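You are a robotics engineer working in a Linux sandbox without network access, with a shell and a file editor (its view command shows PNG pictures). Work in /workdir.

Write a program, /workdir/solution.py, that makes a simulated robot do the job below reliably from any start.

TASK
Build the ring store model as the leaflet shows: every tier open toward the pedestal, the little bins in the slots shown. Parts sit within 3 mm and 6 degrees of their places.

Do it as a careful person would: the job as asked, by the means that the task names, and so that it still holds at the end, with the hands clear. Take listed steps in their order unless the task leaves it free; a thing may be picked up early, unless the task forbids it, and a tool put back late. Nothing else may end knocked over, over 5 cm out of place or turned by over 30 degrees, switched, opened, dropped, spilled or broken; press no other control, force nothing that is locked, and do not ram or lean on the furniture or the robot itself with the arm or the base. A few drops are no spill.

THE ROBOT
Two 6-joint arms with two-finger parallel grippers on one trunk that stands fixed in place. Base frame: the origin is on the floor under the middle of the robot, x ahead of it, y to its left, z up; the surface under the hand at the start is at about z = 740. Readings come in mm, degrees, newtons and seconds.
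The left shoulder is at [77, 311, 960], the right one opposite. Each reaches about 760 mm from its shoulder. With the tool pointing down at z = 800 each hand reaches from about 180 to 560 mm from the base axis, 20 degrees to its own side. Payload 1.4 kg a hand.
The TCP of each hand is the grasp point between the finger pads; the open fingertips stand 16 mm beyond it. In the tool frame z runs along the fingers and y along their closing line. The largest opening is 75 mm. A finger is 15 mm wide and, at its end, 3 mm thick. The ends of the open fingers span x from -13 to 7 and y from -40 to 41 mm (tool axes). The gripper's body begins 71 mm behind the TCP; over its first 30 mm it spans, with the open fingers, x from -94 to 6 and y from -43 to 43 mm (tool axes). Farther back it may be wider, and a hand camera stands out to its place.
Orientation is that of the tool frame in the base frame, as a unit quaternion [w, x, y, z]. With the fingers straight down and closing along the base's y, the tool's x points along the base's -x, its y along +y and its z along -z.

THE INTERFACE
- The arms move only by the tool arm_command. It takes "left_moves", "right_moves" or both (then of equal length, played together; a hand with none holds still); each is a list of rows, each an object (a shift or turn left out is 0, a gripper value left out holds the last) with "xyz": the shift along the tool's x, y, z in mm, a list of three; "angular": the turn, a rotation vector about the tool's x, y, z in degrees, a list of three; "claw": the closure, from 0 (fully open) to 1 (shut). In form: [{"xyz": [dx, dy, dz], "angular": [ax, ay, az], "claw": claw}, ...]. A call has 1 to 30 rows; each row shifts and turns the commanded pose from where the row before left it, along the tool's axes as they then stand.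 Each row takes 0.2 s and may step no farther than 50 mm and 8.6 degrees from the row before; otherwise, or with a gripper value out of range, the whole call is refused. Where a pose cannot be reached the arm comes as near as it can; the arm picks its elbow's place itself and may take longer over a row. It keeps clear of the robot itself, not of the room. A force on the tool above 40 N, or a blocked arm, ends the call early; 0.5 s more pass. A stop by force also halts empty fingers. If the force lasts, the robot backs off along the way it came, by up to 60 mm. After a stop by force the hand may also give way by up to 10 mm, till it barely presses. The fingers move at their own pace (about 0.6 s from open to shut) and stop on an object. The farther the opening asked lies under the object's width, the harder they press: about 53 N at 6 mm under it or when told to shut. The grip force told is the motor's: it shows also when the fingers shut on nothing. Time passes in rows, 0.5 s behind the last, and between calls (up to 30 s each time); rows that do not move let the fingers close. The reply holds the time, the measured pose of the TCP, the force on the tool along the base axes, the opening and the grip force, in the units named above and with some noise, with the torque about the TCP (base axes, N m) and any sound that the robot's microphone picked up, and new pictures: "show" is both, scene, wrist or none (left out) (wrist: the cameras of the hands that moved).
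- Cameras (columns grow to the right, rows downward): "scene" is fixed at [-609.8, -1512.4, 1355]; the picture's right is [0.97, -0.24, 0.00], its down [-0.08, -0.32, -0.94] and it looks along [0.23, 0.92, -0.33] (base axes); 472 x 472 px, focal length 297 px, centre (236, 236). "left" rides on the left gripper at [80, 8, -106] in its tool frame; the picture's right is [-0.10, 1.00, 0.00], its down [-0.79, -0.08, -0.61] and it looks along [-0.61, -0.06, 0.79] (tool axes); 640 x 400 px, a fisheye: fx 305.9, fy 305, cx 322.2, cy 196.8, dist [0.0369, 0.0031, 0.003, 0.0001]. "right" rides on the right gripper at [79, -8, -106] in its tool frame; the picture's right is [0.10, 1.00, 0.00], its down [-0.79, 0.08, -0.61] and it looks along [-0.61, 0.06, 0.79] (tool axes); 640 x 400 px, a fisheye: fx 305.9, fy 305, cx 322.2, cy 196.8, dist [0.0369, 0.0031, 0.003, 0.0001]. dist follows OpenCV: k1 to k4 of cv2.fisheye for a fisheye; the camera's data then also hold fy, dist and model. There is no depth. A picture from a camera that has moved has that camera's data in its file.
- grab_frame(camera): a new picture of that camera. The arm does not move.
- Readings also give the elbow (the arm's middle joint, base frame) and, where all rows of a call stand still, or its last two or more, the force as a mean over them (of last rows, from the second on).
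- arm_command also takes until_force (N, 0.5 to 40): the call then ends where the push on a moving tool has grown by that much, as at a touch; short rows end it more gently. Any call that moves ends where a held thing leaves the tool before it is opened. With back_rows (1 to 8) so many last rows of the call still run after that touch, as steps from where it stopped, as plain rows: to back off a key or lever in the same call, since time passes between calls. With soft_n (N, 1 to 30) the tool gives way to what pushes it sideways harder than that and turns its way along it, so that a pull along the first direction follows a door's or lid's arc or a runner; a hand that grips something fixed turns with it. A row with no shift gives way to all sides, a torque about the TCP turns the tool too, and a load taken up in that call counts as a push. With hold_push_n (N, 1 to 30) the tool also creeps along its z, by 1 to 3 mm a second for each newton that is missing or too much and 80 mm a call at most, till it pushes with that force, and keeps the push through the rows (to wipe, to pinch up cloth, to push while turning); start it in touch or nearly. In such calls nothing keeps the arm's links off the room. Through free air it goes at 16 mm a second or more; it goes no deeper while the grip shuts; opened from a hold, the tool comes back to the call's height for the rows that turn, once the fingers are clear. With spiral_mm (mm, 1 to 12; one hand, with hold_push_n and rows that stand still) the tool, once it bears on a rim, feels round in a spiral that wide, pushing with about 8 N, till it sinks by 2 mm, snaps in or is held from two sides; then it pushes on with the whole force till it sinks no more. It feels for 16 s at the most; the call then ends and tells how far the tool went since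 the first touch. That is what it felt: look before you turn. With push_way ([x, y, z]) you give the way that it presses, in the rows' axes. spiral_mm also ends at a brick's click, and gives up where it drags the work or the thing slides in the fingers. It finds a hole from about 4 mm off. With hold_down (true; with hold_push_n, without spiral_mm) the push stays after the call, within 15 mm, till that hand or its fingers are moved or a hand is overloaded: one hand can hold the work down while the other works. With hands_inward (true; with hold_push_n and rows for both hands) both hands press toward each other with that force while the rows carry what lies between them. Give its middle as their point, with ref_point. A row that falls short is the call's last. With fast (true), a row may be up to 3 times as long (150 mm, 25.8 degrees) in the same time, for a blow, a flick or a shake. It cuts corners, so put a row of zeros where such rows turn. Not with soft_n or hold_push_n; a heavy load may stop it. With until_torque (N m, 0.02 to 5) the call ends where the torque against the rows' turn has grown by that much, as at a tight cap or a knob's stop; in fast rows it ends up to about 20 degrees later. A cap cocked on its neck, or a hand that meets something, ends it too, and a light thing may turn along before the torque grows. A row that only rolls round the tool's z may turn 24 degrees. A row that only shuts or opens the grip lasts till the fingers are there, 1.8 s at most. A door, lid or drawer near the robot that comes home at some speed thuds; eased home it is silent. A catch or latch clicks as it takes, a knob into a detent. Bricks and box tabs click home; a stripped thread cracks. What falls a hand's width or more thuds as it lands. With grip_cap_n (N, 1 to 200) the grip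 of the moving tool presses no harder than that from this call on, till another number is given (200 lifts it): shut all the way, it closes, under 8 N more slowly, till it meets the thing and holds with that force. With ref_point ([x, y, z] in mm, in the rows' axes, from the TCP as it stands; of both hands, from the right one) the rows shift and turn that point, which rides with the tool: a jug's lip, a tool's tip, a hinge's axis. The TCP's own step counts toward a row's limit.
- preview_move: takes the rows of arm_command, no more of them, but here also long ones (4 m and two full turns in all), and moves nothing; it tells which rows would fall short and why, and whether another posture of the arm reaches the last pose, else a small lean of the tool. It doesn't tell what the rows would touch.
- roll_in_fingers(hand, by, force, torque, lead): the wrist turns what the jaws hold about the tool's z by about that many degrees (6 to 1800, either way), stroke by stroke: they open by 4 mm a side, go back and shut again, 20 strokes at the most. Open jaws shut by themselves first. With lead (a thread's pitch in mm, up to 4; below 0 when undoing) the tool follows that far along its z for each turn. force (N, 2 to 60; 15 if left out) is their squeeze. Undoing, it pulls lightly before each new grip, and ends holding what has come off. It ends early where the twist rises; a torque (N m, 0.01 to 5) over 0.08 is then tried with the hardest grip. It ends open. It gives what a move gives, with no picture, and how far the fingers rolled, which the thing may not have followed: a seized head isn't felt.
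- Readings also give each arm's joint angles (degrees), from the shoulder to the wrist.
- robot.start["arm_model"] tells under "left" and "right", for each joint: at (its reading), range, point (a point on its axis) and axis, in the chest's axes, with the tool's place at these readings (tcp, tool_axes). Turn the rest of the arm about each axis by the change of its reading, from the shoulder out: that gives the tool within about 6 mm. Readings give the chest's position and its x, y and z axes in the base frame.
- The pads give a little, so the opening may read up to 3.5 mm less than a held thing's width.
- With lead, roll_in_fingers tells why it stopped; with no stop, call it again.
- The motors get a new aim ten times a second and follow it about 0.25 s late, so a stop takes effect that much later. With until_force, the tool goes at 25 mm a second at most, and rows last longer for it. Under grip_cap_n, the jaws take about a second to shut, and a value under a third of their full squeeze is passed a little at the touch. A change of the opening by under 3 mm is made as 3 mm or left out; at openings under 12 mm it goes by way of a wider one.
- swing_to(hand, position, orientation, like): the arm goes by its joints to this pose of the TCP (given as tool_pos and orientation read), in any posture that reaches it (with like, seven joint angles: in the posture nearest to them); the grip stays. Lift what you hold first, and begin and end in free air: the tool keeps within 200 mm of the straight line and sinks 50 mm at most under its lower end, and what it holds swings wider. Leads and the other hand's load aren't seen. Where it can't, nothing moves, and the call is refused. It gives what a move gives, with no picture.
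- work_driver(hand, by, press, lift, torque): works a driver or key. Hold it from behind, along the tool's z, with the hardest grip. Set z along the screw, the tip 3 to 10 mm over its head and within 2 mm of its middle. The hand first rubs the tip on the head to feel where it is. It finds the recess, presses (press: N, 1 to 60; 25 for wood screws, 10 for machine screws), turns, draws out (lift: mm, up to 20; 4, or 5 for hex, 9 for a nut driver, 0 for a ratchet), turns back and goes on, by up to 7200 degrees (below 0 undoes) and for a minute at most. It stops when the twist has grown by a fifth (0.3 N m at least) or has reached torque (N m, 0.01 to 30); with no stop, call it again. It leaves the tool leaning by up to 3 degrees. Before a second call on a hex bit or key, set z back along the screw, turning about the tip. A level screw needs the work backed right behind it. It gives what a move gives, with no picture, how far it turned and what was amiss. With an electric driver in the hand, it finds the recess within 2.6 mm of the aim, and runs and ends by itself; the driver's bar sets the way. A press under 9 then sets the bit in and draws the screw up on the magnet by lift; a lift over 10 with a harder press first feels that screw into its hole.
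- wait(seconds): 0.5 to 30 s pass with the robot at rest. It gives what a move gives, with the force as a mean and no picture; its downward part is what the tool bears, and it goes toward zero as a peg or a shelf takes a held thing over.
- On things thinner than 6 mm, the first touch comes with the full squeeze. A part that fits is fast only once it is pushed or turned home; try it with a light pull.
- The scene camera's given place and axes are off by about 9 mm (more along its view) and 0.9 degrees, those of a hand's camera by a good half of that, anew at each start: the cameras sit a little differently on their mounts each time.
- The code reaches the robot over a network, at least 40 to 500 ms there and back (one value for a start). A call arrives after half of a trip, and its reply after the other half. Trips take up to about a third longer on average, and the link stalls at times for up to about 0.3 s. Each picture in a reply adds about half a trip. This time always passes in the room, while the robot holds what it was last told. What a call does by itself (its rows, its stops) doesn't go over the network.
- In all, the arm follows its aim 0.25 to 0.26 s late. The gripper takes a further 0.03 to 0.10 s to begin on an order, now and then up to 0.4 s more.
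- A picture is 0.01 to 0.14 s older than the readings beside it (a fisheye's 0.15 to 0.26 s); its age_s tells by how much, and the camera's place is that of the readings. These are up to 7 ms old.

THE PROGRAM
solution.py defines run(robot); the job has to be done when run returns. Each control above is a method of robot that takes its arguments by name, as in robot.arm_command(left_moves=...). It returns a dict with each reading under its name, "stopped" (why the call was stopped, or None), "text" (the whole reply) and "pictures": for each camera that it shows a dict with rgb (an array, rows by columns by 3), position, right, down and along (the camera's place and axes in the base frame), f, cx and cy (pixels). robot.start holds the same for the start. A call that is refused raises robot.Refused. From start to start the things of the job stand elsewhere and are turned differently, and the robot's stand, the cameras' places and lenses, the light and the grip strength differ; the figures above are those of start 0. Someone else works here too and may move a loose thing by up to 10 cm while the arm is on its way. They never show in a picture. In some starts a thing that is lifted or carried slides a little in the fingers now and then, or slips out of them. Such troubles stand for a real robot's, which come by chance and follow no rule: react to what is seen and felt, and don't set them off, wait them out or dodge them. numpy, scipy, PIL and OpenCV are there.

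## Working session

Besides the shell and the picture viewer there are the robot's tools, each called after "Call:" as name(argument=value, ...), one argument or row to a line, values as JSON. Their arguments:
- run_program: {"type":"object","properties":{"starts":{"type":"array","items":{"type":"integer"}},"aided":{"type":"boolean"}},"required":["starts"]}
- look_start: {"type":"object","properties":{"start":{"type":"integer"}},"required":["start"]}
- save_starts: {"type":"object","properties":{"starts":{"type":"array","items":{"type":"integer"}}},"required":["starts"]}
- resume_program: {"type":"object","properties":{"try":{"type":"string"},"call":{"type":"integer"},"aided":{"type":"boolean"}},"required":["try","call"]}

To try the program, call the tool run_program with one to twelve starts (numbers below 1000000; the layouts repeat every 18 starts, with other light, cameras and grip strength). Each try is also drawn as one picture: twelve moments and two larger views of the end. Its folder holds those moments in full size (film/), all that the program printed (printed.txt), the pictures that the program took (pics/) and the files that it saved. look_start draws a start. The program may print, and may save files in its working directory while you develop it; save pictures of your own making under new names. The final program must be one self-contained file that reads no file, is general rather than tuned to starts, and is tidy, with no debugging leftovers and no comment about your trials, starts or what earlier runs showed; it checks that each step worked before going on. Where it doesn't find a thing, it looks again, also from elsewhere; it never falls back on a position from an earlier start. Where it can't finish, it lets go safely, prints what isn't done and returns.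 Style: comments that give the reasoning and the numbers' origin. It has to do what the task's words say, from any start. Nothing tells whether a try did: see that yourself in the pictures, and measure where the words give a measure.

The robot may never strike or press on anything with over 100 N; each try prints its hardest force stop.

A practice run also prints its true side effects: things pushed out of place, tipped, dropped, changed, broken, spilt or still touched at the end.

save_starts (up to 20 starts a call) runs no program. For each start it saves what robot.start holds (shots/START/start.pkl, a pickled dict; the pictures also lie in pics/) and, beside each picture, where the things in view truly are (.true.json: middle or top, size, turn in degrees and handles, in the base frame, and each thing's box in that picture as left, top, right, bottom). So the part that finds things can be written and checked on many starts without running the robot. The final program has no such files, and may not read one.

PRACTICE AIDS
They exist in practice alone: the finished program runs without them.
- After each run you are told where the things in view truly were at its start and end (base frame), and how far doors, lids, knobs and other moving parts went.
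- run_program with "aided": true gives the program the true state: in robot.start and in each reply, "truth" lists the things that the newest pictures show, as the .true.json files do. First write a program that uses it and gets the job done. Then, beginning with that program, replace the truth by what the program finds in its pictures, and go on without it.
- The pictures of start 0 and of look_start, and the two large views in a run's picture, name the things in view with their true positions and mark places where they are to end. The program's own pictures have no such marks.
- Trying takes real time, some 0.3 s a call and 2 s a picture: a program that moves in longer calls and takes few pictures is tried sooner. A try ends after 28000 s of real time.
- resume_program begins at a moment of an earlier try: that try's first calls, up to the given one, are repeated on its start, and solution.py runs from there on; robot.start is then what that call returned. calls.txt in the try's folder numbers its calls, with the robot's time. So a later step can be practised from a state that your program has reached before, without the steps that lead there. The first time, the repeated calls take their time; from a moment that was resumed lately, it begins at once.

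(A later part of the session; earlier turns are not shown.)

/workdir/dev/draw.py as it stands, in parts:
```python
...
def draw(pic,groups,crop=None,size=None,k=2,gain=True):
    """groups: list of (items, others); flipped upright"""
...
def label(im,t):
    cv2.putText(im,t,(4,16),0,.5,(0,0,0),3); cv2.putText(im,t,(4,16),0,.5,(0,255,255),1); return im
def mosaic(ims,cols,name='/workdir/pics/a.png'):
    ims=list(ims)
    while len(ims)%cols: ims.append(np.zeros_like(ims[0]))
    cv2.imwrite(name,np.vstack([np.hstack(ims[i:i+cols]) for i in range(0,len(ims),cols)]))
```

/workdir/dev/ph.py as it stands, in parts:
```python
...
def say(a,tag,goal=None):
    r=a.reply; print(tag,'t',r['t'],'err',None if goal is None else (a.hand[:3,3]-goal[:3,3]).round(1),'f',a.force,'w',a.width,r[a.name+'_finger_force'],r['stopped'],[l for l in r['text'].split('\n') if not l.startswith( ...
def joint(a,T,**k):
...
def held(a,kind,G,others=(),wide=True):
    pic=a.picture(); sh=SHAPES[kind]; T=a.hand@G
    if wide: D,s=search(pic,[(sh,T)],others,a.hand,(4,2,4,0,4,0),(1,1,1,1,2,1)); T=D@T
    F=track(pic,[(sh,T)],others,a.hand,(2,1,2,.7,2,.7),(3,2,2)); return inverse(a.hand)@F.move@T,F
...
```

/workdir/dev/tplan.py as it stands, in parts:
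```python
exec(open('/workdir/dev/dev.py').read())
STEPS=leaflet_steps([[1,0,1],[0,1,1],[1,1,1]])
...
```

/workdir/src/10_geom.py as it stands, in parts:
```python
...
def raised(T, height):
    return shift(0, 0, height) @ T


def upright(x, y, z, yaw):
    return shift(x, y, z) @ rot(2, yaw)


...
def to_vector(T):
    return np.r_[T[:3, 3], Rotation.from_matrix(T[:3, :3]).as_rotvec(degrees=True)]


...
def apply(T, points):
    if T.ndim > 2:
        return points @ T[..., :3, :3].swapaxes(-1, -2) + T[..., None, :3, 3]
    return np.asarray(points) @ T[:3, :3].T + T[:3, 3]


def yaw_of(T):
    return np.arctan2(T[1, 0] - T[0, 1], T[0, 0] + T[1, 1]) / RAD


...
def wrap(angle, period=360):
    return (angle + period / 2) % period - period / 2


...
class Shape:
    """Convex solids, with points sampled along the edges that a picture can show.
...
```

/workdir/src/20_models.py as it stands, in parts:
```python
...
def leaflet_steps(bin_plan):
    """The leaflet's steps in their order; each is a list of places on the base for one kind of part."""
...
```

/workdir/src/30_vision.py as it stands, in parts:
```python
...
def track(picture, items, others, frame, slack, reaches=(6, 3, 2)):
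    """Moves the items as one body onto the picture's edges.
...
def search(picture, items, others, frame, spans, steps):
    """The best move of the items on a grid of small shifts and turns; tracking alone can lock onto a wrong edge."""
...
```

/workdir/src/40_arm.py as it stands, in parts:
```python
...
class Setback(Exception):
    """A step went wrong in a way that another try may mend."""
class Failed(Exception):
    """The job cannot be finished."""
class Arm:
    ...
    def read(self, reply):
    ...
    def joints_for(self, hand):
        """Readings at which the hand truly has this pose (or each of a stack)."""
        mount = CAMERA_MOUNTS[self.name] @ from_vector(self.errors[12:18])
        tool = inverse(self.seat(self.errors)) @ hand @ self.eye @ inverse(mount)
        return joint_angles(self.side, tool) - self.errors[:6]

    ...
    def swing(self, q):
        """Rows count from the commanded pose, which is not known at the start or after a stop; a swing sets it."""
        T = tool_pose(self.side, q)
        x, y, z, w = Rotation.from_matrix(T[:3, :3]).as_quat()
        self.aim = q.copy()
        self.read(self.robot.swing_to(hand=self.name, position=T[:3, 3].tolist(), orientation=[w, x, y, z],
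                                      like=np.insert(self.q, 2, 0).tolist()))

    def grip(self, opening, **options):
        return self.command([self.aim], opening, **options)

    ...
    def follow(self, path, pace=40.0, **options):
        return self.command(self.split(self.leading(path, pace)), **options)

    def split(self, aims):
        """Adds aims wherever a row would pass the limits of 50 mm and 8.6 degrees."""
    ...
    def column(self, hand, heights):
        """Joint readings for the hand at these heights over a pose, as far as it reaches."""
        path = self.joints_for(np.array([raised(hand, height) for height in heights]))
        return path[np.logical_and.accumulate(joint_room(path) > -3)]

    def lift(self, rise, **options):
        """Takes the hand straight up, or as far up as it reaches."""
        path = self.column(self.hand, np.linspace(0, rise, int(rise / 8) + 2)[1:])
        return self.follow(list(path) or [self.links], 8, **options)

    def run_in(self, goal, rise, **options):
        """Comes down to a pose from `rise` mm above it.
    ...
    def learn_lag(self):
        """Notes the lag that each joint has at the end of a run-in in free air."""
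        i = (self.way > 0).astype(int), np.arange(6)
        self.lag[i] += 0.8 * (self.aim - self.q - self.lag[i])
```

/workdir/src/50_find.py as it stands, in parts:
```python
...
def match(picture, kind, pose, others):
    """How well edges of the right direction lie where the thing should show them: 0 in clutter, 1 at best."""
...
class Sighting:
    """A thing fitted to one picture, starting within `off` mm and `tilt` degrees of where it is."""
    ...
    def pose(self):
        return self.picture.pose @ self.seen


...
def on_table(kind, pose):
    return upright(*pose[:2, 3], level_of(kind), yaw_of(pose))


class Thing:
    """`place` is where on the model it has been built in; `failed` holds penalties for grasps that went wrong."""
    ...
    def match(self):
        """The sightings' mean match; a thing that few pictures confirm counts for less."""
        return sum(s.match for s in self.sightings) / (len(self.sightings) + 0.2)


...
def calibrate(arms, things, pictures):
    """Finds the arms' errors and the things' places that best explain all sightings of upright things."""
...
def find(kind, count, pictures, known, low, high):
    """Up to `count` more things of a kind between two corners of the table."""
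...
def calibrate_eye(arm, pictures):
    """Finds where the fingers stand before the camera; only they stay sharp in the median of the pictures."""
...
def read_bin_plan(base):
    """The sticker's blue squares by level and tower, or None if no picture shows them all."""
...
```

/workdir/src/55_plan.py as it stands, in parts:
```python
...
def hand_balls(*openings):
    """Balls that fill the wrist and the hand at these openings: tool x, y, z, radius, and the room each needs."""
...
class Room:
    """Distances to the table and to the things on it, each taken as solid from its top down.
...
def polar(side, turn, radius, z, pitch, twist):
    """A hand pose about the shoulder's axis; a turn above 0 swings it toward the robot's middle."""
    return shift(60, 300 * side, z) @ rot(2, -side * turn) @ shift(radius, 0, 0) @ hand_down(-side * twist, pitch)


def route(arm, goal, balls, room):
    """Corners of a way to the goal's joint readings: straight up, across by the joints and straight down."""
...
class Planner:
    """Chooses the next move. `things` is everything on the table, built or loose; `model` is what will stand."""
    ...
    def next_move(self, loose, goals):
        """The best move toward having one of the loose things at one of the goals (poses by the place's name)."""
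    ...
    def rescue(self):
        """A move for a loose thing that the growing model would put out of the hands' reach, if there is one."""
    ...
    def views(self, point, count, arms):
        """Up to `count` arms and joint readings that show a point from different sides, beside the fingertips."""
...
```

```bash
cd /workdir && cat > src/60_task.py <<'E'


# ---------------------------------------------------------------------------
# The job
# ---------------------------------------------------------------------------

# Hand poses as arguments of polar(). Between them, the two arms' survey poses show all of the table
# that is in reach, and they vary each joint enough to tell its errors from the others'.
PARK = (-50, 300, 1000, 0, 0)
SURVEY = [(-50, 300, 930, 0, 35), (0, 240, 930, 0, 0), (50, 280, 930, 0, -10), (62, 400, 930, 5, -40),
          (48, 450, 900, 5, -70), (38, 480, 940, 15, 0), (30, 440, 900, 0, 65), (15, 390, 940, 5, 20),
          (0, 500, 950, 20, 10), (-22, 420, 940, 8, 40)]
TABLE_LOW, TABLE_HIGH = (170, -760), (820, 650)

# For each kind: the squeeze (N) that holds it unharmed, the height over its seat at which
# nothing guides it yet, and how far (mm) it may be off there and still slide home.
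Handling = namedtuple("Handling", "squeeze clear play")
HANDLING = {"tier": Handling(20, 9, 1.0), "bin": Handling(8, 28, 1.5), "beam": Handling(25, 9, 1.2),
            "sign": Handling(15, 9, 1.0), "pedestal": Handling(15, 12, 1.0), "figure": Handling(15, 11, 1.0)}
PRESS = 3.5     # mm commanded past a seat; the arm gives 1.3 N a mm, so this presses with about 5 N


def offset(kind, goal, pose):
    """How far a part is off a goal: the most that it stands aside (mm), its height (mm) and its turn (degrees)."""
    E = inverse(goal) @ pose
    E[:3, :3] = E[:3, :3] @ rot(2, wrap(yaw_of(E), SYMMETRY.get(kind, 360)) - yaw_of(E))[:3, :3]
    feet = SHAPES[kind].corners[SHAPES[kind].corners[:, 2] < 0.1]
    moved = apply(E, feet) - feet
    return np.linalg.norm(moved[:, :2], axis=1).max(), moved[:, 2].mean(), np.linalg.norm(to_vector(E)[3:])


class Builder:
    def __init__(self, robot):
        self.arms = [Arm(robot, name) for name in SIDES]
        self.things, self.steps = [], []
        self.base = self.planner = None

    def items(self, *but):
        return [thing.item for thing in self.things if thing not in but]

    # --- Moving about ---

    def travel(self, arm, q, **options):
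        """Takes an arm, with what it holds, to these joint readings; the other one first gets out of the way."""
        for other in self.arms:
            if other is not arm:
                self.park(other)
        return self.go(arm, q, **options)

    def go(self, arm, q, opening=None, look=False):
        balls = hand_balls(round(arm.width if opening is None else opening))
        if arm.load:
            points = apply(arm.held, arm.load.shape.points[::len(arm.load.shape.points) // 60])
            balls = np.vstack([balls, np.c_[points, np.full((len(points), 2), 3)]])
        room = Room([thing for thing in self.things if thing is not arm.load])
        return arm.follow(route(arm, q, balls, room), opening=opening, look=look)

    def park(self, arm):
        q = arm.joints_for(polar(arm.side, *PARK))
        if np.abs(arm.q - q).max() > 10:
            self.go(arm, q)

    def hover(self, arm, hand, height, **options):
        """Goes over a hand pose, as near to `height` above it as the arm reaches. Returns the picture and height."""
        heights = np.arange(0, height + 1, 4)
        path = arm.column(hand, heights)
        if len(path) < LOW_HOVER / 4 - 1:
            raise Setback(f"the {arm.name} arm does not reach")
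        return self.travel(arm, path[-1], look=True, **options), heights[len(path) - 1]

    # --- Looking ---

    def survey(self):
        """Calibrates the arms on the base and finds everything."""
        pictures = []
        for arm in self.arms:
            arm.swing(arm.joints_for(polar(arm.side, *PARK)))
        for arm in self.arms:
            own = [arm.follow([arm.joints_for(polar(arm.side, *pose))], look=True) for pose in SURVEY]
            arm.follow([arm.joints_for(polar(arm.side, *PARK))])
            if calibrate_eye(arm, own) < 0.5:
                raise Failed(f"the {arm.name} camera does not show its fingers")
            pictures += own
        sightings = [sighting for sighting in map(sight_base, pictures) if sighting]
        if len({sighting.picture.arm for sighting in sightings}) < 2:
            raise Failed("the base was not found")
        self.base = Thing("base", on_table("base", max(sightings, key=lambda s: s.count).pose), sightings)
        self.things.append(self.base)
        calibrate(self.arms, self.things, pictures)
        plan = read_bin_plan(self.base)
        if plan is None:
            raise Failed("the bin plan could not be read")
        self.steps = leaflet_steps(plan)
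        places = [place for step in self.steps for place in step]
        y = self.base.pose[1, 3]
        self.things += find("leaflet", 1, pictures, self.things, (540, y - 120), (900, y + 120))
        # The coloured parts first: once known, they cannot be taken for grey ones.
        for kind in ("bin", "beam", "figure", "tier", "sign", "pedestal"):
            count = sum(place.kind == kind for place in places)
            self.things += find(kind, count, pictures, self.things, TABLE_LOW, TABLE_HIGH)
        calibrate(self.arms, self.things, pictures)
        self.planner = Planner(self.arms, self.things, [Thing(p.kind, self.base.pose @ p.pose) for p in places])

    def sight(self, picture, thing, off):
        """Corrects a loose thing's pose from a picture. False if it is not about where it was."""
        sighting = Sighting(picture, thing.kind, thing.pose, self.items(thing), off)
        if sighting.match < LOOKS[thing.kind].least:
            return False
        thing.pose = upright(*sighting.pose[:3, 3], yaw_of(sighting.pose))
        return True

    def seek(self, thing, near):
        """Looks for a thing that has been moved or dropped: round a point first, then all over the table."""
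        self.things.remove(thing)
        pictures = []
        for arm, q in self.planner.views(near, 4, self.arms):
            pictures.append(self.travel(arm, q, opening=OPEN, look=True))
            found = find(thing.kind, 1, pictures, self.things, near[:2] - 160, near[:2] + 160)
            if found and len(found[0].sightings) > 1:
                self.things += found
                return
        raise Failed(f"a {thing.kind} is lost")

    def sight_load(self, picture, others):
        """Corrects the held part's pose in the hand, where it may have slid."""
        arm = picture.arm
        kind, item = arm.load.kind, (arm.load.shape, picture.hand @ arm.held)
        move = search(picture, [item], others, picture.hand, (5, 2, 4, 0, 6, 0), (1, 1, 1, 1, 2, 1))[0]
        item = item[0], move @ item[1]
        fit = track(picture, [item], others, picture.hand, (2, 1, 2, 0.7, 2, 0.7), (3, 2, 2))
        arm.held = inverse(picture.hand) @ fit.move @ item[1]
        return match(picture, kind, picture.hand @ arm.held, others)

    def sight_site(self, picture, goal, others, off):
        """How the model as built so far lies in this picture, as a move from where it was thought to be."""
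        built = [thing.item for thing in self.things if thing.place or thing is self.base]
        move = search(picture, built, others, goal, (off, off, off, 0, 0, 0), (off / 5, off / 5, off / 2, 1, 1, 1))[0]
        fit = track(picture, [(shape, move @ T) for shape, T in built], others, move @ goal, (3, 3, 3, 0.5, 0.5, 0.5), (4, 3, 2))
        return fit.move @ move, fit.score

    # --- Picking and placing ---

    def pick(self, arm, thing, grasp):
        picture, rise = self.hover(arm, thing.pose @ grasp.pick, HOVER, opening=grasp.entry)
        for off in (8, 4, 4):
            if not self.sight(picture, thing, off):
                near = thing.pose[:3, 3]
                arm.lift(HOVER - rise + 5)
                self.seek(thing, near)
                raise Setback(f"a {thing.kind} was not where it had been")
            miss = to_vector(inverse(thing.pose @ grasp.pick) @ picture.hand)
            if np.linalg.norm(miss[:3]) < 3:
                break
            picture, rise = arm.run_in(thing.pose @ grasp.pick, rise, look=True), 12
            arm.learn_lag()
        spreading = grasp.entry < grasp.width
        arm.grip(grasp.width + 10 if spreading else 0, grip_cap_n=HANDLING[thing.kind].squeeze)
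        arm.load, arm.held = thing, inverse(picture.hand) @ thing.pose @ grasp.pick @ inverse(grasp.hand)
        arm.lift(25)
        if abs(arm.width - grasp.width) > 4.5:
            raise Failed(f"grip {arm.width}")

    def release(self, arm, grasp):
        thing = arm.load
        thing.pose = arm.hand @ arm.held
        arm.grip(grasp.entry)
        arm.load = None
        return arm.lift(45, look=True)

    def set_down(self, arm, grasp, spot):
        thing = arm.load
        picture, rise = self.hover(arm, spot @ inverse(arm.held), 40)
        self.sight_load(picture, self.items(thing))
        arm.run_in(raised(spot, -PRESS) @ inverse(arm.held), rise)
        picture = self.release(arm, grasp)
        thing.pose = on_table(thing.kind, thing.pose)
        if not self.sight(picture, thing, 6):
            raise Failed("not seen after set down")

    def build_in(self, arm, grasp, goal, place):
        thing = arm.load
        handling = HANDLING[thing.kind]
        site = np.eye(4)

        def measure(picture, off):
            nonlocal site
            self.sight_load(picture, [(shape, site @ T) for shape, T in self.items(thing)])
            load = [(thing.shape, picture.hand @ arm.held)]
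            site, score = self.sight_site(picture, goal, load, off)
            return offset(thing.kind, site @ goal, load[0][1])

        picture, rise = self.hover(arm, goal @ inverse(arm.held), handling.clear + 28)
        measure(picture, 7)
        rise = max(rise - handling.clear, 10)
        for attempt in range(10):
            picture, rise = arm.run_in(raised(site @ goal, handling.clear) @ inverse(arm.held), rise, look=True), 10
            arm.learn_lag()
            aside, height, turn = measure(picture, 7)
            if aside > handling.play * (1 + attempt / 4):
                continue
            path = arm.column(picture.hand, np.linspace(0, -height - PRESS, 6)[1:])
            aside, height, turn = measure(arm.follow(path, 3, look=True), 7)
            if height < 2.2 and aside < 2:
                break
            arm.lift(handling.clear)
        else:
            raise Failed(f"the {place} does not go in")
        picture = self.release(arm, grasp)
        thing.pose, thing.place = goal, place
        self.verify(picture, thing)

    def verify(self, picture, thing):
        place, thing.place = thing.place, None
        site, score = self.sight_site(picture, thing.pose, [thing.item], 7)
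        others = [(shape, site @ T) for shape, T in self.items(thing)]
        sighting = Sighting(picture, thing.kind, site @ thing.pose, others, 4)
        thing.place = place
        return offset(thing.kind, site @ thing.pose, sighting.pose), sighting.match

    def carry(self, move):
        self.pick(move.arm, move.thing, move.grasp)
        if move.place:
            self.build_in(move.arm, move.grasp, move.goal, move.place)
        else:
            self.set_down(move.arm, move.grasp, move.goal)

    def missing(self, places):
        return [place for place in places if not any(thing.place == place.name for thing in self.things)]

    def build(self):
        while move := self.planner.rescue():
            self.carry(move)
        for step in self.steps:
            while places := self.missing(step):
                loose = [thing for thing in self.things if thing.loose and thing.kind == places[0].kind]
                move = self.planner.next_move(loose, {place.name: self.base.pose @ place.pose for place in places})
                if move.cost == np.inf:
                    raise Failed(f"no hand reaches a {places[0].kind}")
                try:
                    self.carry(move)
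                except Setback as setback:
                    print(setback)
        for arm in self.arms:
            self.park(arm)
E
cat > dev/hooks.py <<'E'
# dev wrapper: logging, overlays, state saving
exec(open('/workdir/dev/dev.py').read())
LOG=open('log.txt','w'); IMS=[]; CALLS=[0]; T0=time.time()
def log(*a): print(*a,file=LOG,flush=True)
class Counting:
    def __init__(s,r): s.r=r; s.start=r.start; s.Refused=r.Refused
    def __getattr__(s,n):
        f=getattr(s.r,n)
        def g(**k):
            CALLS[0]+=1; r=f(**k); x=[l for l in r['text'].split('\n') if not l.startswith(('left_','right_','chest','t:','left j','right j'))]
            if x: log('    call',CALLS[0],x)
            return r
        return g
def gname(arm,g):
    H=g.hand; return f"{arm.name[0].upper()}w{g.width}y{wrap(yaw_of(H@rot(1,180))):.0f}p{np.arcsin(-H[2,0])/RAD:.0f}{'' if np.allclose(H,g.pick) else 'S'}"
def wrapm(cls,name,after=None,before=None):
    f=getattr(cls,name)
    def g(s,*a,**k):
        b=before(s,*a,**k) if before else None
        r=f(s,*a,**k)
        if after: after(s,r,b,*a,**k)
        return r
    setattr(cls,name,g)
def state(b):
    return dict(call=CALLS[0],steps=b.steps and [[tuple(p) for p in s] for s in b.steps],things=[(t.kind,t.pose,t.place,t.failed) for t in b.things],table=b.planner.table,
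        arms=[{k:getattr(a,k) for k in('errors','eye','lag','way','aim')} for a in b.arms])
def restore(b,S):
    CALLS[0]=S['call']; b.steps=[[Place(*p) for p in s] for s in S['steps']]
    for k,T,p,f in S['things']: t=Thing(k,T); t.place,t.failed=p,f; b.things.append(t)
    b.base=b.things[0]; b.planner=Planner(b.arms,b.things,[Thing(p.kind,b.base.pose@p.pose) for s in b.steps for p in s]); b.planner.table=S['table']
    for a,d in zip(b.arms,S['arms']): a.__dict__.update(d)
NM=[0]
def flush():
    if IMS: os.makedirs('m',exist_ok=True); mosaic(IMS[-16:],4,f'm/{NM[0]:03d}.jpg'); IMS.clear()
def pre_carry(b,m):
    flush(); NM[0]=CALLS[0]; os.makedirs('st',exist_ok=True); pickle.dump(state(b),open(f'st/{CALLS[0]}.pkl','wb'))
    log(f"== call {CALLS[0]} real {time.time()-T0:.0f} {m.thing.kind} {to_vector(m.thing.pose)[[0,1,5]].round()} {gname(m.arm,m.grasp)} cost {m.cost:.1f} -> {m.place or to_vector(m.goal)[[0,1,5]].round()}")
wrapm(Builder,'carry',before=pre_carry)
def shot(p,groups,text,crop='1.7'): IMS.append(label(draw(p,groups,crop,380),f'{CALLS[0]} {text}'))
def post_sight(b,r,old,p,t,off):
    m=match(p,t.kind,t.pose,b.items(t)); log('  sight',r,f'match {m:.2f} moved',to_vector(inverse(old)@t.pose)[[0,1,2,5]],'lag',p.lag); shot(p,[([t.item],b.items(t))],f'sight {m:.2f}')
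wrapm(Builder,'sight',post_sight,lambda b,p,t,off:t.pose)
LAST={}
def post_load(b,r,old,p,others): LAST['load']=(r,to_vector(p.arm.held@inverse(old)))
wrapm(Builder,'sight_load',post_load,lambda b,p,o:p.arm.held)
def post_site(b,r,_,p,goal,others,off):
    site,score=r; built=[(t.shape,site@t.pose) for t in b.things if t.place or t is b.base]; a=p.arm
    if a.load:
        rel=to_vector(inverse(site@goal)@others[0][1]); log(f"  rel {rel} site {to_vector(inverse(goal)@site@goal)[[0,1,2,5]]} {score:.2f} load {LAST['load'][0]:.2f} {LAST['load'][1][[0,2,4]]} f {a.force.round()} w {a.width}")
        shot(p,[(others,built),(built,others)],f'{rel[:3].round(1)}')
    else: LAST['site']=built,score
wrapm(Builder,'sight_site',post_site)
def post_verify(b,r,_,p,t):
    log('  verify',np.array(r[0]),f"match {r[1]:.2f} site {LAST['site'][1]:.2f}"); shot(p,[([t.item],[t.item]*0+[(Shape([box(-900,900,-900,900,-900,900)],spacing=900),t.pose)])],f'done {np.array(r[0]).round(1)}','2.2')
wrapm(Builder,'verify',post_verify)
wrapm(Arm,'grip',lambda a,r,_,o,**k:log('  grip',o,a.width,a.reply[a.name+'_finger_force']))
def dev_run(robot,resume=None,then=None):
    b=Builder(Counting(robot))
    try:
        if resume: restore(b,pickle.load(open(resume,'rb')))
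        else:
            b.survey(); log('survey',round(time.time()-T0),[(t.kind,round(t.match,2)) for t in b.things])
        (then or Builder.build)(b)
    except Exception as e:
        import traceback; log(traceback.format_exc()); print('EXC',repr(e))
    flush(); print('calls',CALLS[0],'real',round(time.time()-T0),'missing',[p.name for s in b.steps for p in b.missing(s)][:3])
E
cat > solution.py <<'E'
exec(open('/workdir/dev/hooks.py').read())
def run(robot): dev_run(robot)
E
python - <<'E'
exec(open('/workdir/dev/dev.py').read())
print(offset('tier',np.eye(4),upright(1,0,2,1)), offset('bin',np.eye(4),upright(1,0,2,181)),offset('pedestal',np.eye(4),upright(1,0,2,77)))
E
```

```text
(np.float64(1.631339855372397), np.float64(2.0), np.float64(0.9999999999999998)) (np.float64(1.4400354281803815), np.float64(2.0), np.float64(1.0)) (np.float64(1.0), np.float64(2.0), np.float64(0.0))
```

Call:
run_program(
  starts=[3],
)

```text
start 3: the program ran to its end; ended at 904 s after 224 calls; force stops 0; side effects: rm bin02 is still touched; picture: runs/021_start3/film.png
truly, at the start (base frame, mm): model base middle [445.0, -10.0, 751.0], turned -90.0 degrees; rack tier middle [274.0, 192.0, 762.0], turned -3.0 degrees; rack tier middle [277.0, 62.0, 762.0], turned -81.0 degrees; rack tier middle [289.0, 434.0, 762.0], turned 105.0 degrees; model bin middle [275.0, -49.0, 755.0], turned 60.0 degrees; model bin middle [598.0, -246.0, 755.0], turned -18.0 degrees; rack tier middle [305.0, 305.0, 762.0], turned 178.0 degrees; rack tier middle [365.0, 198.0, 762.0], turned 144.0 degrees; rack tier middle [372.0, 407.0, 762.0], turned -5.0 degrees; model bin middle [295.0, -347.0, 755.0], turned 83.0 degrees; model bin middle [441.0, -361.0, 755.0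], turned 70.0 degrees; rack tier middle [685.0, 313.0, 762.0], turned 143.0 degrees; rack tier middle [467.0, 280.0, 762.0], turned 65.0 degrees; rack tier middle [471.0, 431.0, 762.0], turned 53.0 degrees; model bin middle [365.0, -230.0, 755.0], turned 61.0 degrees; model bin middle [595.0, -163.0, 755.0], turned -166.0 degrees
truly, at the end (base frame, mm): model base middle [445.0, -10.0, 751.0], turned -90.0 degrees; rack tier middle [488.0, -91.0, 776.0], turned -125.0 degrees; rack tier middle [488.0, -91.0, 815.0], turned -125.0 degrees; rack tier middle [489.0, 71.0, 854.0], turned -55.0 degrees; model bin middle [512.0, -9.0, 811.0], turned -90.0 degrees; model bin middle [593.0, -246.0, 772.0], turned -18.0 degrees; rack tier middle [489.0, 71.0, 776.0], turned -55.0 degrees; rack tier middle [489.0, 71.0, 815.0], turned -55.0 degrees; rack tier middle [514.0, -10.0, 776.0], turned -90.0 degrees; model bin middle [486.0, -89.0, 811.0], turned -125.0 degrees; model bin middle [486.0, -89.0, 772.0], turned 56.0 degrees; rack tier middle [488.0, -91.0, 854.0], turned -125.0 degrees; rack tier middle [514.0, -10.0, 854.0], turned -90.0 degrees; rack tier middle [514.0, -10.0, 815.0], turned -90.0 degrees; model bin middle [484.0, -89.0, 850.0], turned 55.0 degrees; model bin middle [595.0, -163.0, 755.0], turned -166.0 degrees
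a tier was not where it had been
the right arm cannot come straight down there
EXC Failed('grip 12.8')
calls 224 real 435 missing ['bin 3 of the left tower', 'bin 3 of the middle tower', 'beam']
```

```bash
cd /workdir && cut -c1-175 runs/021_start3/log.txt | sed 's/  */ /g' | awk 'NR>1' | head -150
```

```text
== call 24 real 63 tier [301. 306. 180.] Lw58y90p10 cost 0.0 -> tier 1 of the left tower
 sight True match 0.53 moved [-2.18 0.19 0.89 0.07] lag [ 0.1 -0.8 0.57 -0.39 -0.54 -1.04]
 sight True match 0.61 moved [-0.28 -0.8 -0.86 -0.26] lag [ 0.25 0.57 0.76 -0.83 0.43 0.66]
 sight True match 0.59 moved [ 0.37 -0.17 -0.02 0.27] lag [ 0.44 1.07 0.52 -1.04 0.46 0.75]
 grip 0 57.1 15.8
 rel [ 1.37 0.22 37.5 2.91 0.27 0.05] site [-0.49 -1.69 -0.26 -0.07] 0.78 load 0.64 [ 0.48 2.15 -3.36] f [-2. 3. 1.] w 56.9
 rel [ 2.68 -0.48 10.63 0.51 -0.3 0.13] site [-0.68 -1.68 -0.61 -0.1 ] 0.79 load 0.66 [-0.04 -0.01 -0. ] f [-6. 3. 1.] w 56.9
 rel [-0.2 0.41 9.12 -0.06 -0.08 0.16] site [-1.22 -1.58 -1.3 -0.1 ] 0.78 load 0.66 [ 0.03 -0.03 0.05] f [-2. 2. 2.] w 56.9
 rel [-0.15 0.26 0.5 -0.06 -0.16 0.09] site [-1.31 -1.51 -0.85 -0.09] 0.79 load 0.65 [-0.03 0.04 0.01] f [-7. 6. 3.] w 56.9
 grip 74 73.8 0.1
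 verify [0.5 0.35 0.2 ] match 0.67 site 0.80
== call 36 real 92 tier [273. 204. -1.] Rw58y90p25 cost 0.1 -> tier 1 of the right tower
 sight True match 0.52 moved [-0. 2.2 0.83 -0.57] lag [-0.16 1.4 -1.15 -0.35 -0.43 -0.68]
 sight True match 0.60 moved [-0.24 0.66 0.69 0.59] lag [ 0.17 1.48 0.54 -0.57 0.4 0.44]
 grip 0 56.9 16.0
 rel [ 4.71 2.36 30.38 3.9 -0.83 -0.95] site [ 0.54 -1.46 -0.12 -0.02] 0.79 load 0.56 [-0.2 -0.43 -4.85] f [ 7. 4. -1.] w 56.9
 rel [ 1.39 -1.61 6.28 -0.53 -0.33 -0.23] site [ 0.73 -2.69 -0.29 0.19] 0.79 load 0.60 [-0.09 0.26 0.01] f [ 1. -0. 2.] w 56.9
 rel [ 1.15 -0.14 7.97 -0.18 -0.27 -0.14] site [ 0.03 -2.48 0.04 0.14] 0.79 load 0.58 [-0.01 -0. 0.02] f [ 1. -0. 3.] w 56.9
 rel [ 0.18 0.23 0.35 0.09 -0.2 -0.07] site [ 0.36 -2.66 0.29 0.21] 0.79 load 0.60 [-0.03 -0.01 0.15] f [ 1. -0. 4.] w 56.9
 grip 74 73.8 0.1
 verify [0.77 0.07 0.52] match 0.55 site 0.80
== call 48 real 114 tier [367. 422. -4.] Lw58y90p25 cost 0.2 -> tier 1 of the middle tower
 sight False match 0.00 moved [0. 0. 0. 0.] lag [ 0.15 0.96 0.79 -1.14 0.62 0.58]
== call 54 real 127 tier [389. 348. 3.] Lw58y90p25 cost 0.2 -> tier 1 of the middle tower
 sight True match 0.55 moved [ 1.04 -2. 0.11 -0.3 ] lag [ 0.33 -1.09 0.38 -0.6 0.76 0.58]
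 sight True match 0.58 moved [-0.44 -1.25 -0.57 0.02] lag [ 0.18 1.31 0.47 -1.22 0.76 0.17]
 grip 0 56.9 16.3
 rel [ 4.28 -1.81 33.39 0.06 0.02 0.15] site [-0.76 -0.7 0.16 0.06] 0.77 load 0.63 [-0.25 -1.37 -0.62] f [-3. 2. 0.] w 56.9
 rel [ 0.2 2.87 11.1 0.07 -0.33 -0.33] site [-0.38 -1.22 0.01 -0.06] 0.77 load 0.63 [-0.01 0.02 -0.01] f [ 0. -1. 3.] w 56.9
 rel [-0.79 -0.04 7.46 -0.24 0.15 0.12] site [-0.75 -1. 0.08 0.01] 0.77 load 0.65 [-0.02 0.01 0.04] f [ 2. -1. 3.] w 56.9
 rel [0.24 0.38 0.07 0.12 0.05 0.03] site [-0.44 -1.41 -0.07 -0.07] 0.77 load 0.63 [-0.02 0.02 -0.14] f [-0. 2. 4.] w 56.9
 grip 74 73.8 0.1
 verify [ 0.7 -0.13 0.33] match 0.58 site 0.77
== call 65 real 148 bin [ 454. -355. 71.] Rw19y-90p10 cost 0.7 -> bin 1 of the right tower
 sight True match 0.85 moved [0.65 1.65 1.72 0.05] lag [-0.06 1.26 0.25 -0.57 0.68 0.42]
 sight True match 0.84 moved [-0.53 -0.01 -0.93 0.1 ] lag [ 0.48 1.48 -0. -0.3 0.95 0.82]
 grip 29 18.4 0.1
 rel [ 0.89 2.48 54.02 -0.76 -0.75 -0.11] site [0.47 2.52 0.16 0.23] 0.78 load 0.88 [-0.18 -0.39 -0.55] f [0. 0. 2.] w 18.5
 rel [ 2.99 1.84 31.16 -0.6 -1.12 0.08] site [-0.07 2.72 0.31 0.15] 0.79 load 0.84 [ 0.35 -0.63 -0.08] f [ 0. -0. 3.] w 18.5
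 rel [ 1.11 1.06 27.53 0.34 -0.97 0.01] site [-0.76 2.79 0.26 0.3 ] 0.79 load 0.82 [-0.39 0.5 0.43] f [ 1. -1. 2.] w 18.5
 rel [ 1.13 1.11 1.68 0.69 -0.86 0.24] site [-0.47 2.94 0.19 0.34] 0.77 load 0.84 [-0.11 0.03 0.46] f [-2. -1. 4.] w 18.5
 grip 6.0 6.8 0.2
 verify [1.14 1.71 0.35] match 0.80 site 0.79
== call 76 real 168 bin [ 540. -374. 90.] Rw19y-90p25 cost 0.9 -> bin 1 of the left tower
 sight True match 0.90 moved [ 0.07 -0.53 0.76 -0.32] lag [-0.28 -1.19 0.2 -0.37 -0.62 -0.68]
 sight True match 0.87 moved [ 0.39 0.3 -0.25 0.36] lag [ 0.2 1.78 -0.13 -0.37 0.59 0.58]
 grip 29 15.7 0.1
 rel [ 7.51 1.41 59.49 0.5 -1.4 0.31] site [ 0.64 -1.68 0.7 0.03] 0.75 load 0.87 [-0.28 -0.34 0.45] f [8. 9. 1.] w 15.8
 rel [ 1.15 -0.94 28.79 0.34 -0.96 -0.28] site [ 1.98 -0.24 1. 0.21] 0.74 load 0.89 [ 0.1 -0.28 0.5 ] f [0. 0. 3.] w 15.8
 rel [-0.9 0.26 27.22 -0.09 -0.39 0.14] site [ 1.21 -0.8 0.85 0.19] 0.75 load 0.89 [-0.05 0.19 -0.16] f [-0. 1. 2.] w 15.8
 rel [ 0.27 -0.48 1.42 0.47 -0.29 0.08] site [1.69 0.03 0.72 0.25] 0.77 load 0.84 [ 0.07 -0.34 0.74] f [-1. -2. 4.] w 15.8
 grip 6.0 6.8 0.1
 verify [1.97 0.99 0.56] match 0.87 site 0.74
== call 86 real 189 tier [361. 200. 146.] Lw58y90p10 cost 0.3 -> tier 2 of the left tower
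 sight True match 0.53 moved [-2.14 1.06 -0.55 -0.24] lag [ 0.23 1.27 0.45 -0.95 -0.27 -0.56]
 sight True match 0.58 moved [-0.42 -1.1 0.14 -0.06] lag [ 0.37 1.37 0.47 -1.06 0.55 0.39]
 sight True match 0.59 moved [-0.42 0.48 0.17 -0.05] lag [ 0.06 1.2 0.49 -0.6 0.43 0.14]
 grip 0 57.1 15.9
 rel [-3.4 3.19 35.71 2.87 0.41 -0.06] site [-0.94 -1.37 -0.12 -0.05] 0.75 load 0.59 [ 0.33 0.92 -3.4 ] f [-9. 5. -2.] w 57.1
 rel [-1.58 1.39 11. 0.01 -0.29 -0.08] site [-0.18 -1.48 0.06 0.06] 0.76 load 0.62 [ 0.04 -0.06 -0. ] f [1. 1. 2.] w 57.1
 rel [-0.42 0.53 7.29 -0.4 0.26 0.01] site [-1.04 -0.9 -0.37 0.06] 0.77 load 0.63 [ 0. 0.01 -0.01] f [1. 1. 2.] w 57.1
 rel [-0.47 0.26 0.56 -0.25 0.22 -0.04] site [-1.12 -1.67 -0.24 -0.08] 0.77 load 0.65 [-0. 0.01 -0.03] f [-5. 2. 3.] w 57.1
 grip 74 74.0 0.0
 verify [ 0.74 -0.05 0.45] match 0.68 site 0.76
== call 99 real 212 tier [286. 68. -80.] Rw44y-180p10 cost 0.8 -> tier 2 of the right tower
 sight True match 0.46 moved [-2.33 0.79 0.49 -0.81] lag [-0.61 1.27 0.31 -0.42 -0.31 -1.15]
 sight True match 0.53 moved [-0.37 -0.43 -0.16 0.66] lag [-0.13 1.39 0.46 -0.56 0.29 0.09]
 grip 0 43.6 16.1
 rel [ 7.35 1.1 34.6 -0.13 -0.44 -0.75] site [-1.61 -0.39 -0.26 0.1 ] 0.77 load 0.52 [-0.4 -2.33 -0.22] f [-9. -4. -1.] w 43.6
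 rel [-0. 1.68 7.18 -0.33 0.13 0.07] site [-1.03 -0.86 0.29 0.21] 0.78 load 0.51 [-0.15 0.14 -0.01] f [ 2. -0. 2.] w 43.6
 rel [ 1.85 -0.8 8.81 -0.05 0.06 -0.01] site [-1.05 -0.66 0.43 0.18] 0.78 load 0.51 [ 0.05 -0.04 -0.02] f [1. 0. 2.] w 43.6
 rel [-1.11 0.28 9.33 0.07 0.02 0.01] site [-1.23 -1. 0.1 0.22] 0.77 load 0.52 [-0.04 0.02 0.02] f [-0. 0. 3.] w 43.6
 rel [-0.07 -0.11 0.22 0.13 0.03 -0.06] site [-0.8 -1.15 0.37 0.16] 0.77 load 0.48 [ 0.06 -0.07 -0.15] f [4. 1. 6.] w 43.6
 grip 60 60.5 0.0
 verify [ 0.55 -0.18 0.23] match 0.50 site 0.76
== call 111 real 231 tier [460. 446. 54.] Lw44y0p30 cost 1.2 -> tier 2 of the middle tower
 sight True match 0.47 moved [ 0.07 0.43 -0.37 -0.15] lag [ 0.05 0.95 1.11 -1.39 0.49 0.45]
 sight True match 0.45 moved [-0.29 0.02 0.25 -0.14] lag [ 0.37 1.27 0.46 -1.02 0.8 0.82]
 grip 0 43.6 15.9
 rel [-0.16 -3.83 31.34 -0.82 0.61 -0.13] site [ 0.28 1.62 0.68 -0.19] 0.75 load 0.41 [-0.41 -0.51 -0.21] f [12. -5. 0.] w 43.6
 rel [ 0.23 1.4 11.16 0.34 -0.02 0.29] site [ 0.01 1.21 -0.29 -0.2 ] 0.75 load 0.37 [-0.14 0.18 -0.06] f [2. 0. 2.] w 43.6
 rel [ 0.97 -2.08 8.52 0.04 0.01 -0.11] site [ 0.82 1.16 -0.07 -0.25] 0.75 load 0.38 [ 0.08 0.06 -0.1 ] f [-0. 1. 2.] w 43.6
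 rel [-2.05 -0.95 5.51 -0.89 0.45 -0.05] site [-0.18 0.65 -0.3 -0.23] 0.75 load 0.41 [ 0.16 -0.21 -0.11] f [-2. 3. 1.] w 43.6
 rel [ 1.13 -0.43 2.52 -0.21 -0.08 -0.09] site [ 0.51 0.51 -0.1 -0.3 ] 0.74 load 0.41 [-0.2 0.23 -0.07] f [ 5. -1. 2.] w 43.6
 rel [ 1.2 -0.41 -0.2 -0.04 -0.07 0.03] site [ 0.05 0.9 -0.36 -0.23] 0.75 load 0.42 [ 0.04 -0.09 0.01] f [-3. 2. 2.] w 43.6
 grip 60 59.6 0.0
 verify [ 1.17 -0.31 0.1 ] match 0.54 site 0.75
== call 125 real 257 bin [ 307. -343. 84.] Rw39y-180p15 cost 0.9 -> bin 2 of the right tower
 sight True match 0.86 moved [1.92 1.2 1.38 0.48] lag [ 0.25 -0.28 0.16 -0.57 0.61 0.66]
 sight True match 0.85 moved [-0.48 -0.58 -0.59 0.19] lag [ 0.29 0.8 0.34 -0.39 0.61 0.71]
 grip 49 36.7 0.1
 rel [-0.98 -1.53 61.26 -0.03 -0.61 0.59] site [-1.88 -0.67 0.68 -0.11] 0.74 load 0.88 [-1.03 -0.31 0.82] f [6. 2. 0.] w 36.9
 rel [-2.6 -0.33 32.97 0.5 -0.16 -0.5 ] site [-1.87 -0.56 0.88 0.19] 0.77 load 0.88 [-0.23 0.07 0.47] f [ 1. -1. 2.] w 37.1
 rel [ 0.46 -0.12 28.34 -0.52 1.95 -0.32] site [-1.61 -0.91 0.79 0.06] 0.76 load 0.83 [ 1.07 -0.08 -1.96] f [ 0. -1. 3.] w 37.1
 rel [ 0.36 -0.29 1.25 -0.37 2.01 -0.3 ] site [-1.11 -0.89 0.43 0.06] 0.75 load 0.82 [ 0.28 -0.04 -0.12] f [1. 1. 6.] w 37.1
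 grip 23 22.1 0.0
 verify [0.73 1.45 0.28] match 0.79 site 0.75
== call 137 real 278 bin [280. -45. 61.] Rw19y90p25 cost 1.4 -> bin 2 of the middle tower
 sight True match 0.86 moved [2.55 1.69 1.14 0.14] lag [-0.14 -1.35 0.52 -0.17 -0.92 -0.86]
 sight True match 0.83 moved [ 0.73 0.45 -1.08 0.11] lag [-0.07 0.95 0.55 -0.35 0.49 0.23]
 grip 29 15.3 0.1
 rel [-1.34 -2.68 59.2 -0.41 -0.42 0.78] site [-1.21 0.53 1.01 0.12] 0.70 load 0.87 [-0.2 -0.82 0.01] f [7. 5. 1.] w 15.5
 rel [ 0.57 2.23 34.17 0.41 0.13 0.2 ] site [-1.37 -0.83 0.7 0.36] 0.71 load 0.86 [ 0.03 0.19 -0.13] f [ 0. -0. 2.] w 15.5
 rel [ 1.47 0.13 27.41 -0.53 -0.32 0.19] site [-0.68 -1.33 -0.25 0.24] 0.72 load 0.87 [-0.03 0.02 0.24] f [2. 1. 2.] w 15.5
 rel [ 1.1 -0.9 1.2 -0.44 -0.17 0.01] site [-1.33 -1.32 0.64 0.35] 0.73 load 0.83 [ 0.35 -0.62 0.14] f [-0. -2. 6.] w 15.5
 grip 6.0 5.9 0.0
 verify [1.18 0.99 0.43] match 0.86 site 0.72
== call 148 real 300 tier [277. 439. 106.] Lw58y-90p-10 cost 0.6 -> tier 3 of the left tower
 sight True match 0.52 moved [0.61 2.15 1.52 0.09] lag [ 0.25 0.91 0.3 -0.98 0.41 -0.71]
 sight True match 0.55 moved [ 0.39 -0.13 -0.43 -0.13] lag [ 0.38 1.21 0.52 -1.05 0.45 0.51]
 sight True match 0.52 moved [ 0.4 -0.04 0.14 -0.05] lag [ 0.49 1.51 -0.15 -0.83 0.31 0.59]
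 grip 0 57.4 15.9
 rel [-1.62 -9.69 32.14 -0.63 0.23 -0.68] site [1.85 0.83 0.72 0.1 ] 0.76 load 0.59 [-0.86 -1.6 0.28] f [-5. 4. -2.] w 57.4
 rel [ 3.42 -2.76 10.97 -0.58 -0.73 0.11] site [ 1.55 0.76 0.47 -0.12] 0.75 load 0.61 [-0.03 0.04 0.03] f [1. 0. 2.] w 57.4
 rel [-1.37 -1.24 4.4 -0.35 0.49 0.07] site [ 1.61 0.67 0.88 -0.08] 0.75 load 0.62 [ 0.06 -0.03 -0.01] f [-2. 2. 2.] w 57.4
 rel [ 1.54 0.71 10.22 0.14 -0.48 0.05] site [2.11 1.03 1.05 0.03] 0.75 load 0.61 [ 0.01 -0.01 -0.02] f [ 2. -0. 2.] w 57.4
 rel [-3.1 -1.42 6.92 -0.19 0.8 -0.11] site [ 1.51 0.5 0.82 -0.01] 0.75 load 0.62 [-0.04 0.06 0.01] f [-4. 4. 1.] w 57.4
 rel [ 2.89 2.09 13.09 0.27 -0.61 -0.1 ] site [ 1.19 1.1 0.66 -0.05] 0.75 load 0.60 [ 0.03 -0.07 0.04] f [ 0. -0. 3.] w 57.4
 rel [-0.57 0.02 8.46 -0.1 -0.12 0.07] site [ 1.55 0.77 0.73 -0. ] 0.75 load 0.60 [-0.01 0.01 0. ] f [0. 1. 2.] w 57.4
 rel [-0.1 0.13 -0.13 0.04 -0.14 -0.15] site [ 1.97 0.33 0.87 -0.17] 0.75 load 0.59 [ 0.06 -0.1 -0.79] f [ 3. -3. 5.] w 57.4
 grip 74 74.3 0.1
 verify [0.24 0.28 0.12] match 0.62 site 0.75
== call 165 real 328 tier [459. 293. 67.] Lw44y0p30 cost 1.7 -> tier 3 of the middle tower
 sight True match 0.50 moved [-0.16 -0.14 0.02 -0.07] lag [-0.47 -1.38 0.71 -0.9 0.75 0.5 ]
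 sight True match 0.45 moved [-0.95 0.9 -0.89 -0.26] lag [ 0.25 1.17 0.68 -1.22 0.73 0.42]
 grip 0 43.6 16.4
 rel [ 0.21 -2.31 31.64 -0.05 4.05 -0.04] site [ 0.05 0.07 -0.32 -0.06] 0.76 load 0.41 [-1.56 -0.91 3.54] f [-9. 5. -3.] w 43.6
 rel [-1.71 -0.27 4.91 -0.18 0.16 0.05] site [-0.93 1.44 0.66 -0.1 ] 0.74 load 0.43 [ 0.11 0.03 -0.27] f [11. -4. 0.] w 43.6
 rel [-1.46 -0.21 4.98 -0.33 -0.07 0.04] site [-1.14 1.98 0.75 -0.05] 0.74 load 0.45 [ 0.2 -0.19 -0.26] f [13. -3. 0.] w 43.6
 rel [ 1.42 -1.06 8.2 -0.1 -0.08 -0.07] site [-0.56 1.22 0.86 -0.09] 0.75 load 0.42 [-0.22 0.3 -0.07] f [11. -5. 0.] w 43.6
 rel [-0.76 -0.02 7.15 -0.16 0.33 -0.1 ] site [-0.51 1.54 0.72 -0.17] 0.75 load 0.44 [-0.02 -0.07 0.14] f [13. -4. 0.] w 43.6
 rel [ 0.8 0.28 -0.3 0.02 -0.1 0.11] site [-0.02 1.28 -0.1 -0.16] 0.74 load 0.45 [ 0.06 -0. -0.26] f [ 7. -2. 7.] w 43.6
 grip 60 59.6 0.0
 verify [ 0.83 -0.29 0.17] match 0.52 site 0.77
== call 179 real 355 tier [679. 324. 145.] Lw44y-180p40 cost 2.9 -> [ 530. 290. -150.]
 sight True match 0.53 moved [ 0.63 -0.67 0.26 -0.24] lag [-0. 1.39 -0.95 -1.35 0.33 0.76]
 sight True match 0.40 moved [-0.23 0.48 -0.25 -0.25] lag [ 0.43 1.38 1.26 -1.66 0.54 0.8 ]
 sight True match 0.40 moved [ 0.05 0.42 0.18 -0.27] lag [ 0.25 1.43 0.56 -1.55 0.46 0.96]
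 grip 0 43.7 16.4
 grip 60 59.8 0.1
 sight True match 0.46 moved [-0.05 -0.51 0.44 -0.75] lag [ 0.46 -1.16 -1.09 0.33 0.5 0.75]
== call 191 real 370 tier [ 530. 291. -151.] Lw58y90p35 cost 0.4 -> tier 3 of the right tower
 sight True match 0.54 moved [-0.29 0.04 -1.13 -0.23] lag [-0.38 1.12 -0.41 -0.27 -0.9 -0.55]
 sight True match 0.57 moved [-0.16 -0.34 0.16 -0.05] lag [ 0.5 1.32 1. -1.4 0.68 0.88]
 grip 0 56.9 15.6
 rel [ 7.22 -2.35 35.45 -0.47 -0.41 -0.27] site [-1.7 0.13 1.49 -0.19] 0.76 load 0.62 [-0.23 -1.06 -0.5 ] f [ 10. -10. 1.] w 56.7
 rel [-0.19 -2.52 8.1 -0.48 -0.21 -0.23] site [-1.59 -0.34 0.32 -0.17] 0.75 load 0.61 [ 0.04 -0.08 -0.05] f [0. 1. 3.] w 56.7
 rel [ 1.35 1.49 9.23 0.1 0.02 -0.09] site [-1.14 -0.25 0.32 -0.19] 0.75 load 0.63 [-0. -0. -0.] f [ 0. -1. 2.] w 56.7
 rel [ 0.12 -0.13 8.31 -0.07 -0.25 0.02] site [-1.32 -0.23 0.26 -0.17] 0.76 load 0.61 [-0. 0.01 -0.01] f [ 2. -1. 2.] w 56.7
 rel [ 0.14 0.78 -0.21 0.23 -0.04 0.3 ] site [-0.79 -0.41 0.19 -0.24] 0.75 load 0.62 [-0.03 -0.02 0.15] f [ 2. -2. 5.] w 56.7
```

```bash
cd /workdir && cut -c1-175 runs/021_start3/log.txt | sed 's/  */ /g' | awk 'NR>151' | head -50; head -1 runs/021_start3/log.txt; ls runs/021_start3/m
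```

```text
 grip 74 73.6 0.1
 verify [ 0.93 -0.31 0.21] match 0.58 site 0.76
== call 203 real 394 bin [ 375. -224. 62.] Rw39y0p20 cost 1.0 -> bin 3 of the right tower
 sight True match 0.90 moved [ 1.66 -0.55 1.05 0.17] lag [ 0.05 -1.16 0.69 -0.65 -0.47 -0.35]
 sight True match 0.84 moved [ 0.09 -0.27 -0.44 0.12] lag [ 0.01 1.03 0.97 -1.33 0.51 0.35]
 grip 49 36.4 0.0
 rel [-2.42 1.36 51.44 -0.71 2.64 -0.58] site [1.82 0.66 0.63 0.28] 0.73 load 0.79 [-0.6 -1.22 2.09] f [10. 4. 2.] w 36.5
 rel [-3.49 -0.22 30.43 -0.46 -1.29 -0.14] site [2.06 0.47 0.78 0.29] 0.72 load 0.68 [ 3.34 -2.9 -1.01] f [ 2. -1. 2.] w 36.5
 rel [12.47 -3.91 35.96 -0.6 -2.75 -0.39] site [3.86 1.12 1.35 0.27] 0.62 load 0.78 [-3.28 3.2 -0.31] f [1. 1. 6.] w 36.5
 rel [-4.42 2.47 20.11 1.05 0.23 0.17] site [1.58 0.97 1.03 0.02] 0.73 load 0.77 [ 0.83 -0.09 -1.82] f [1. 0. 3.] w 36.5
 rel [-4.27 -1.15 26.71 0.14 3. -0.31] site [ 1.05 0.52 0.95 -0.11] 0.74 load 0.78 [-0.47 -0.66 2.43] f [ 1. -1. 2.] w 36.5
 rel [ 0.74 0.37 26.2 -0.01 -1.62 0.37] site [1.55 0.85 0.71 0.18] 0.73 load 0.83 [ 0.49 0.59 -1.85] f [ 1. -1. 1.] w 36.5
 rel [ 0.62 0.9 1.09 0.02 -1.89 0.43] site [1.48 1.43 0.84 0.11] 0.72 load 0.77 [-0.09 0.39 -0.04] f [ 3. -1. 6.] w 36.5
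 grip 23 24.7 0.0
 verify [2.7 1.37 0.17] match 0.72 site 0.72
== call 218 real 427 bin [ 609. -235. 163.] Rw19y-90p30 cost 1.7 -> bin 3 of the middle tower
 sight True match 0.83 moved [-1.4 -2.12 0.7 -0.08] lag [-0.24 2.22 -2.87 0.26 -0.93 -0.6 ]
== call 219 real 429 bin [ 611. -234. 163.] Rw19y-90p35 cost 2.1 -> bin 3 of the left tower
 sight True match 0.82 moved [ 0.72 0.43 0. -0.16] lag [-0.41 -0.87 -0.98 0.21 -1.05 -0.6 ]
 sight True match 0.65 moved [ 0.68 -1.39 0.01 0.67] lag [ 0.09 1.7 0.03 -0.33 0.67 0.57]
 sight True match 0.72 moved [ 0.16 0.47 -0.2 -0.42] lag [ 0.08 2.07 -0.79 -0.02 0.57 0.49]
 grip 29 12.6 0.0
Traceback (most recent call last):
 File "<string>", line 63, in dev_run
 File "/workdir/src/60_task.py", line 240, in build
 self.carry(move)
 ~~~~~~~~~~^^^^^^
 File "<string>", line 20, in g
 File "/workdir/src/60_task.py", line 221, in carry
 self.pick(move.arm, move.thing, move.grasp)
 ~~~~~~~~~^^^^^^^^^^^^^^^^^^^^^^^^^^^^^^^^^^
 File "/workdir/src/60_task.py", line 161, in pick
 raise Failed(f"grip {arm.width}")
<run_path>.Failed: grip 12.8

survey 62 [('base', 0.62), ('leaflet', 0.68), ('bin', 0.84), ('bin', 0.83), ('bin', 0.83), ('bin', 0.83), ('bin', 0.83), ('bin', 0.83), ('bin', 0.79), ('beam', 0.74), ('figure', 0.61), ('tier', 0.52), ('tier', 0.47), ('tier', 0.47), ('tier', 0.44), ('tier', 0.42), ('tier', 0.41), ('tier', 0.41), ('tier', 0.37), ('tier', 0.35), ('sign', 0.66), ('pedestal', 0.58)]
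024.jpg
036.jpg
048.jpg
054.jpg
065.jpg
076.jpg
086.jpg
099.jpg
111.jpg
125.jpg
137.jpg
148.jpg
165.jpg
179.jpg
191.jpg
203.jpg
218.jpg
219.jpg
```

```bash
cd /workdir && python -c "
import cv2,numpy as np
a=cv2.imread('runs/021_start3/m/203.jpg'); b=cv2.imread('runs/021_start3/m/219.jpg'); cv2.imwrite('pics/a.png',cv2.resize(np.vstack([a,b]),None,fx=.85,fy=.85,interpolation=cv2.INTER_AREA))"
```

```text
(no output)
```

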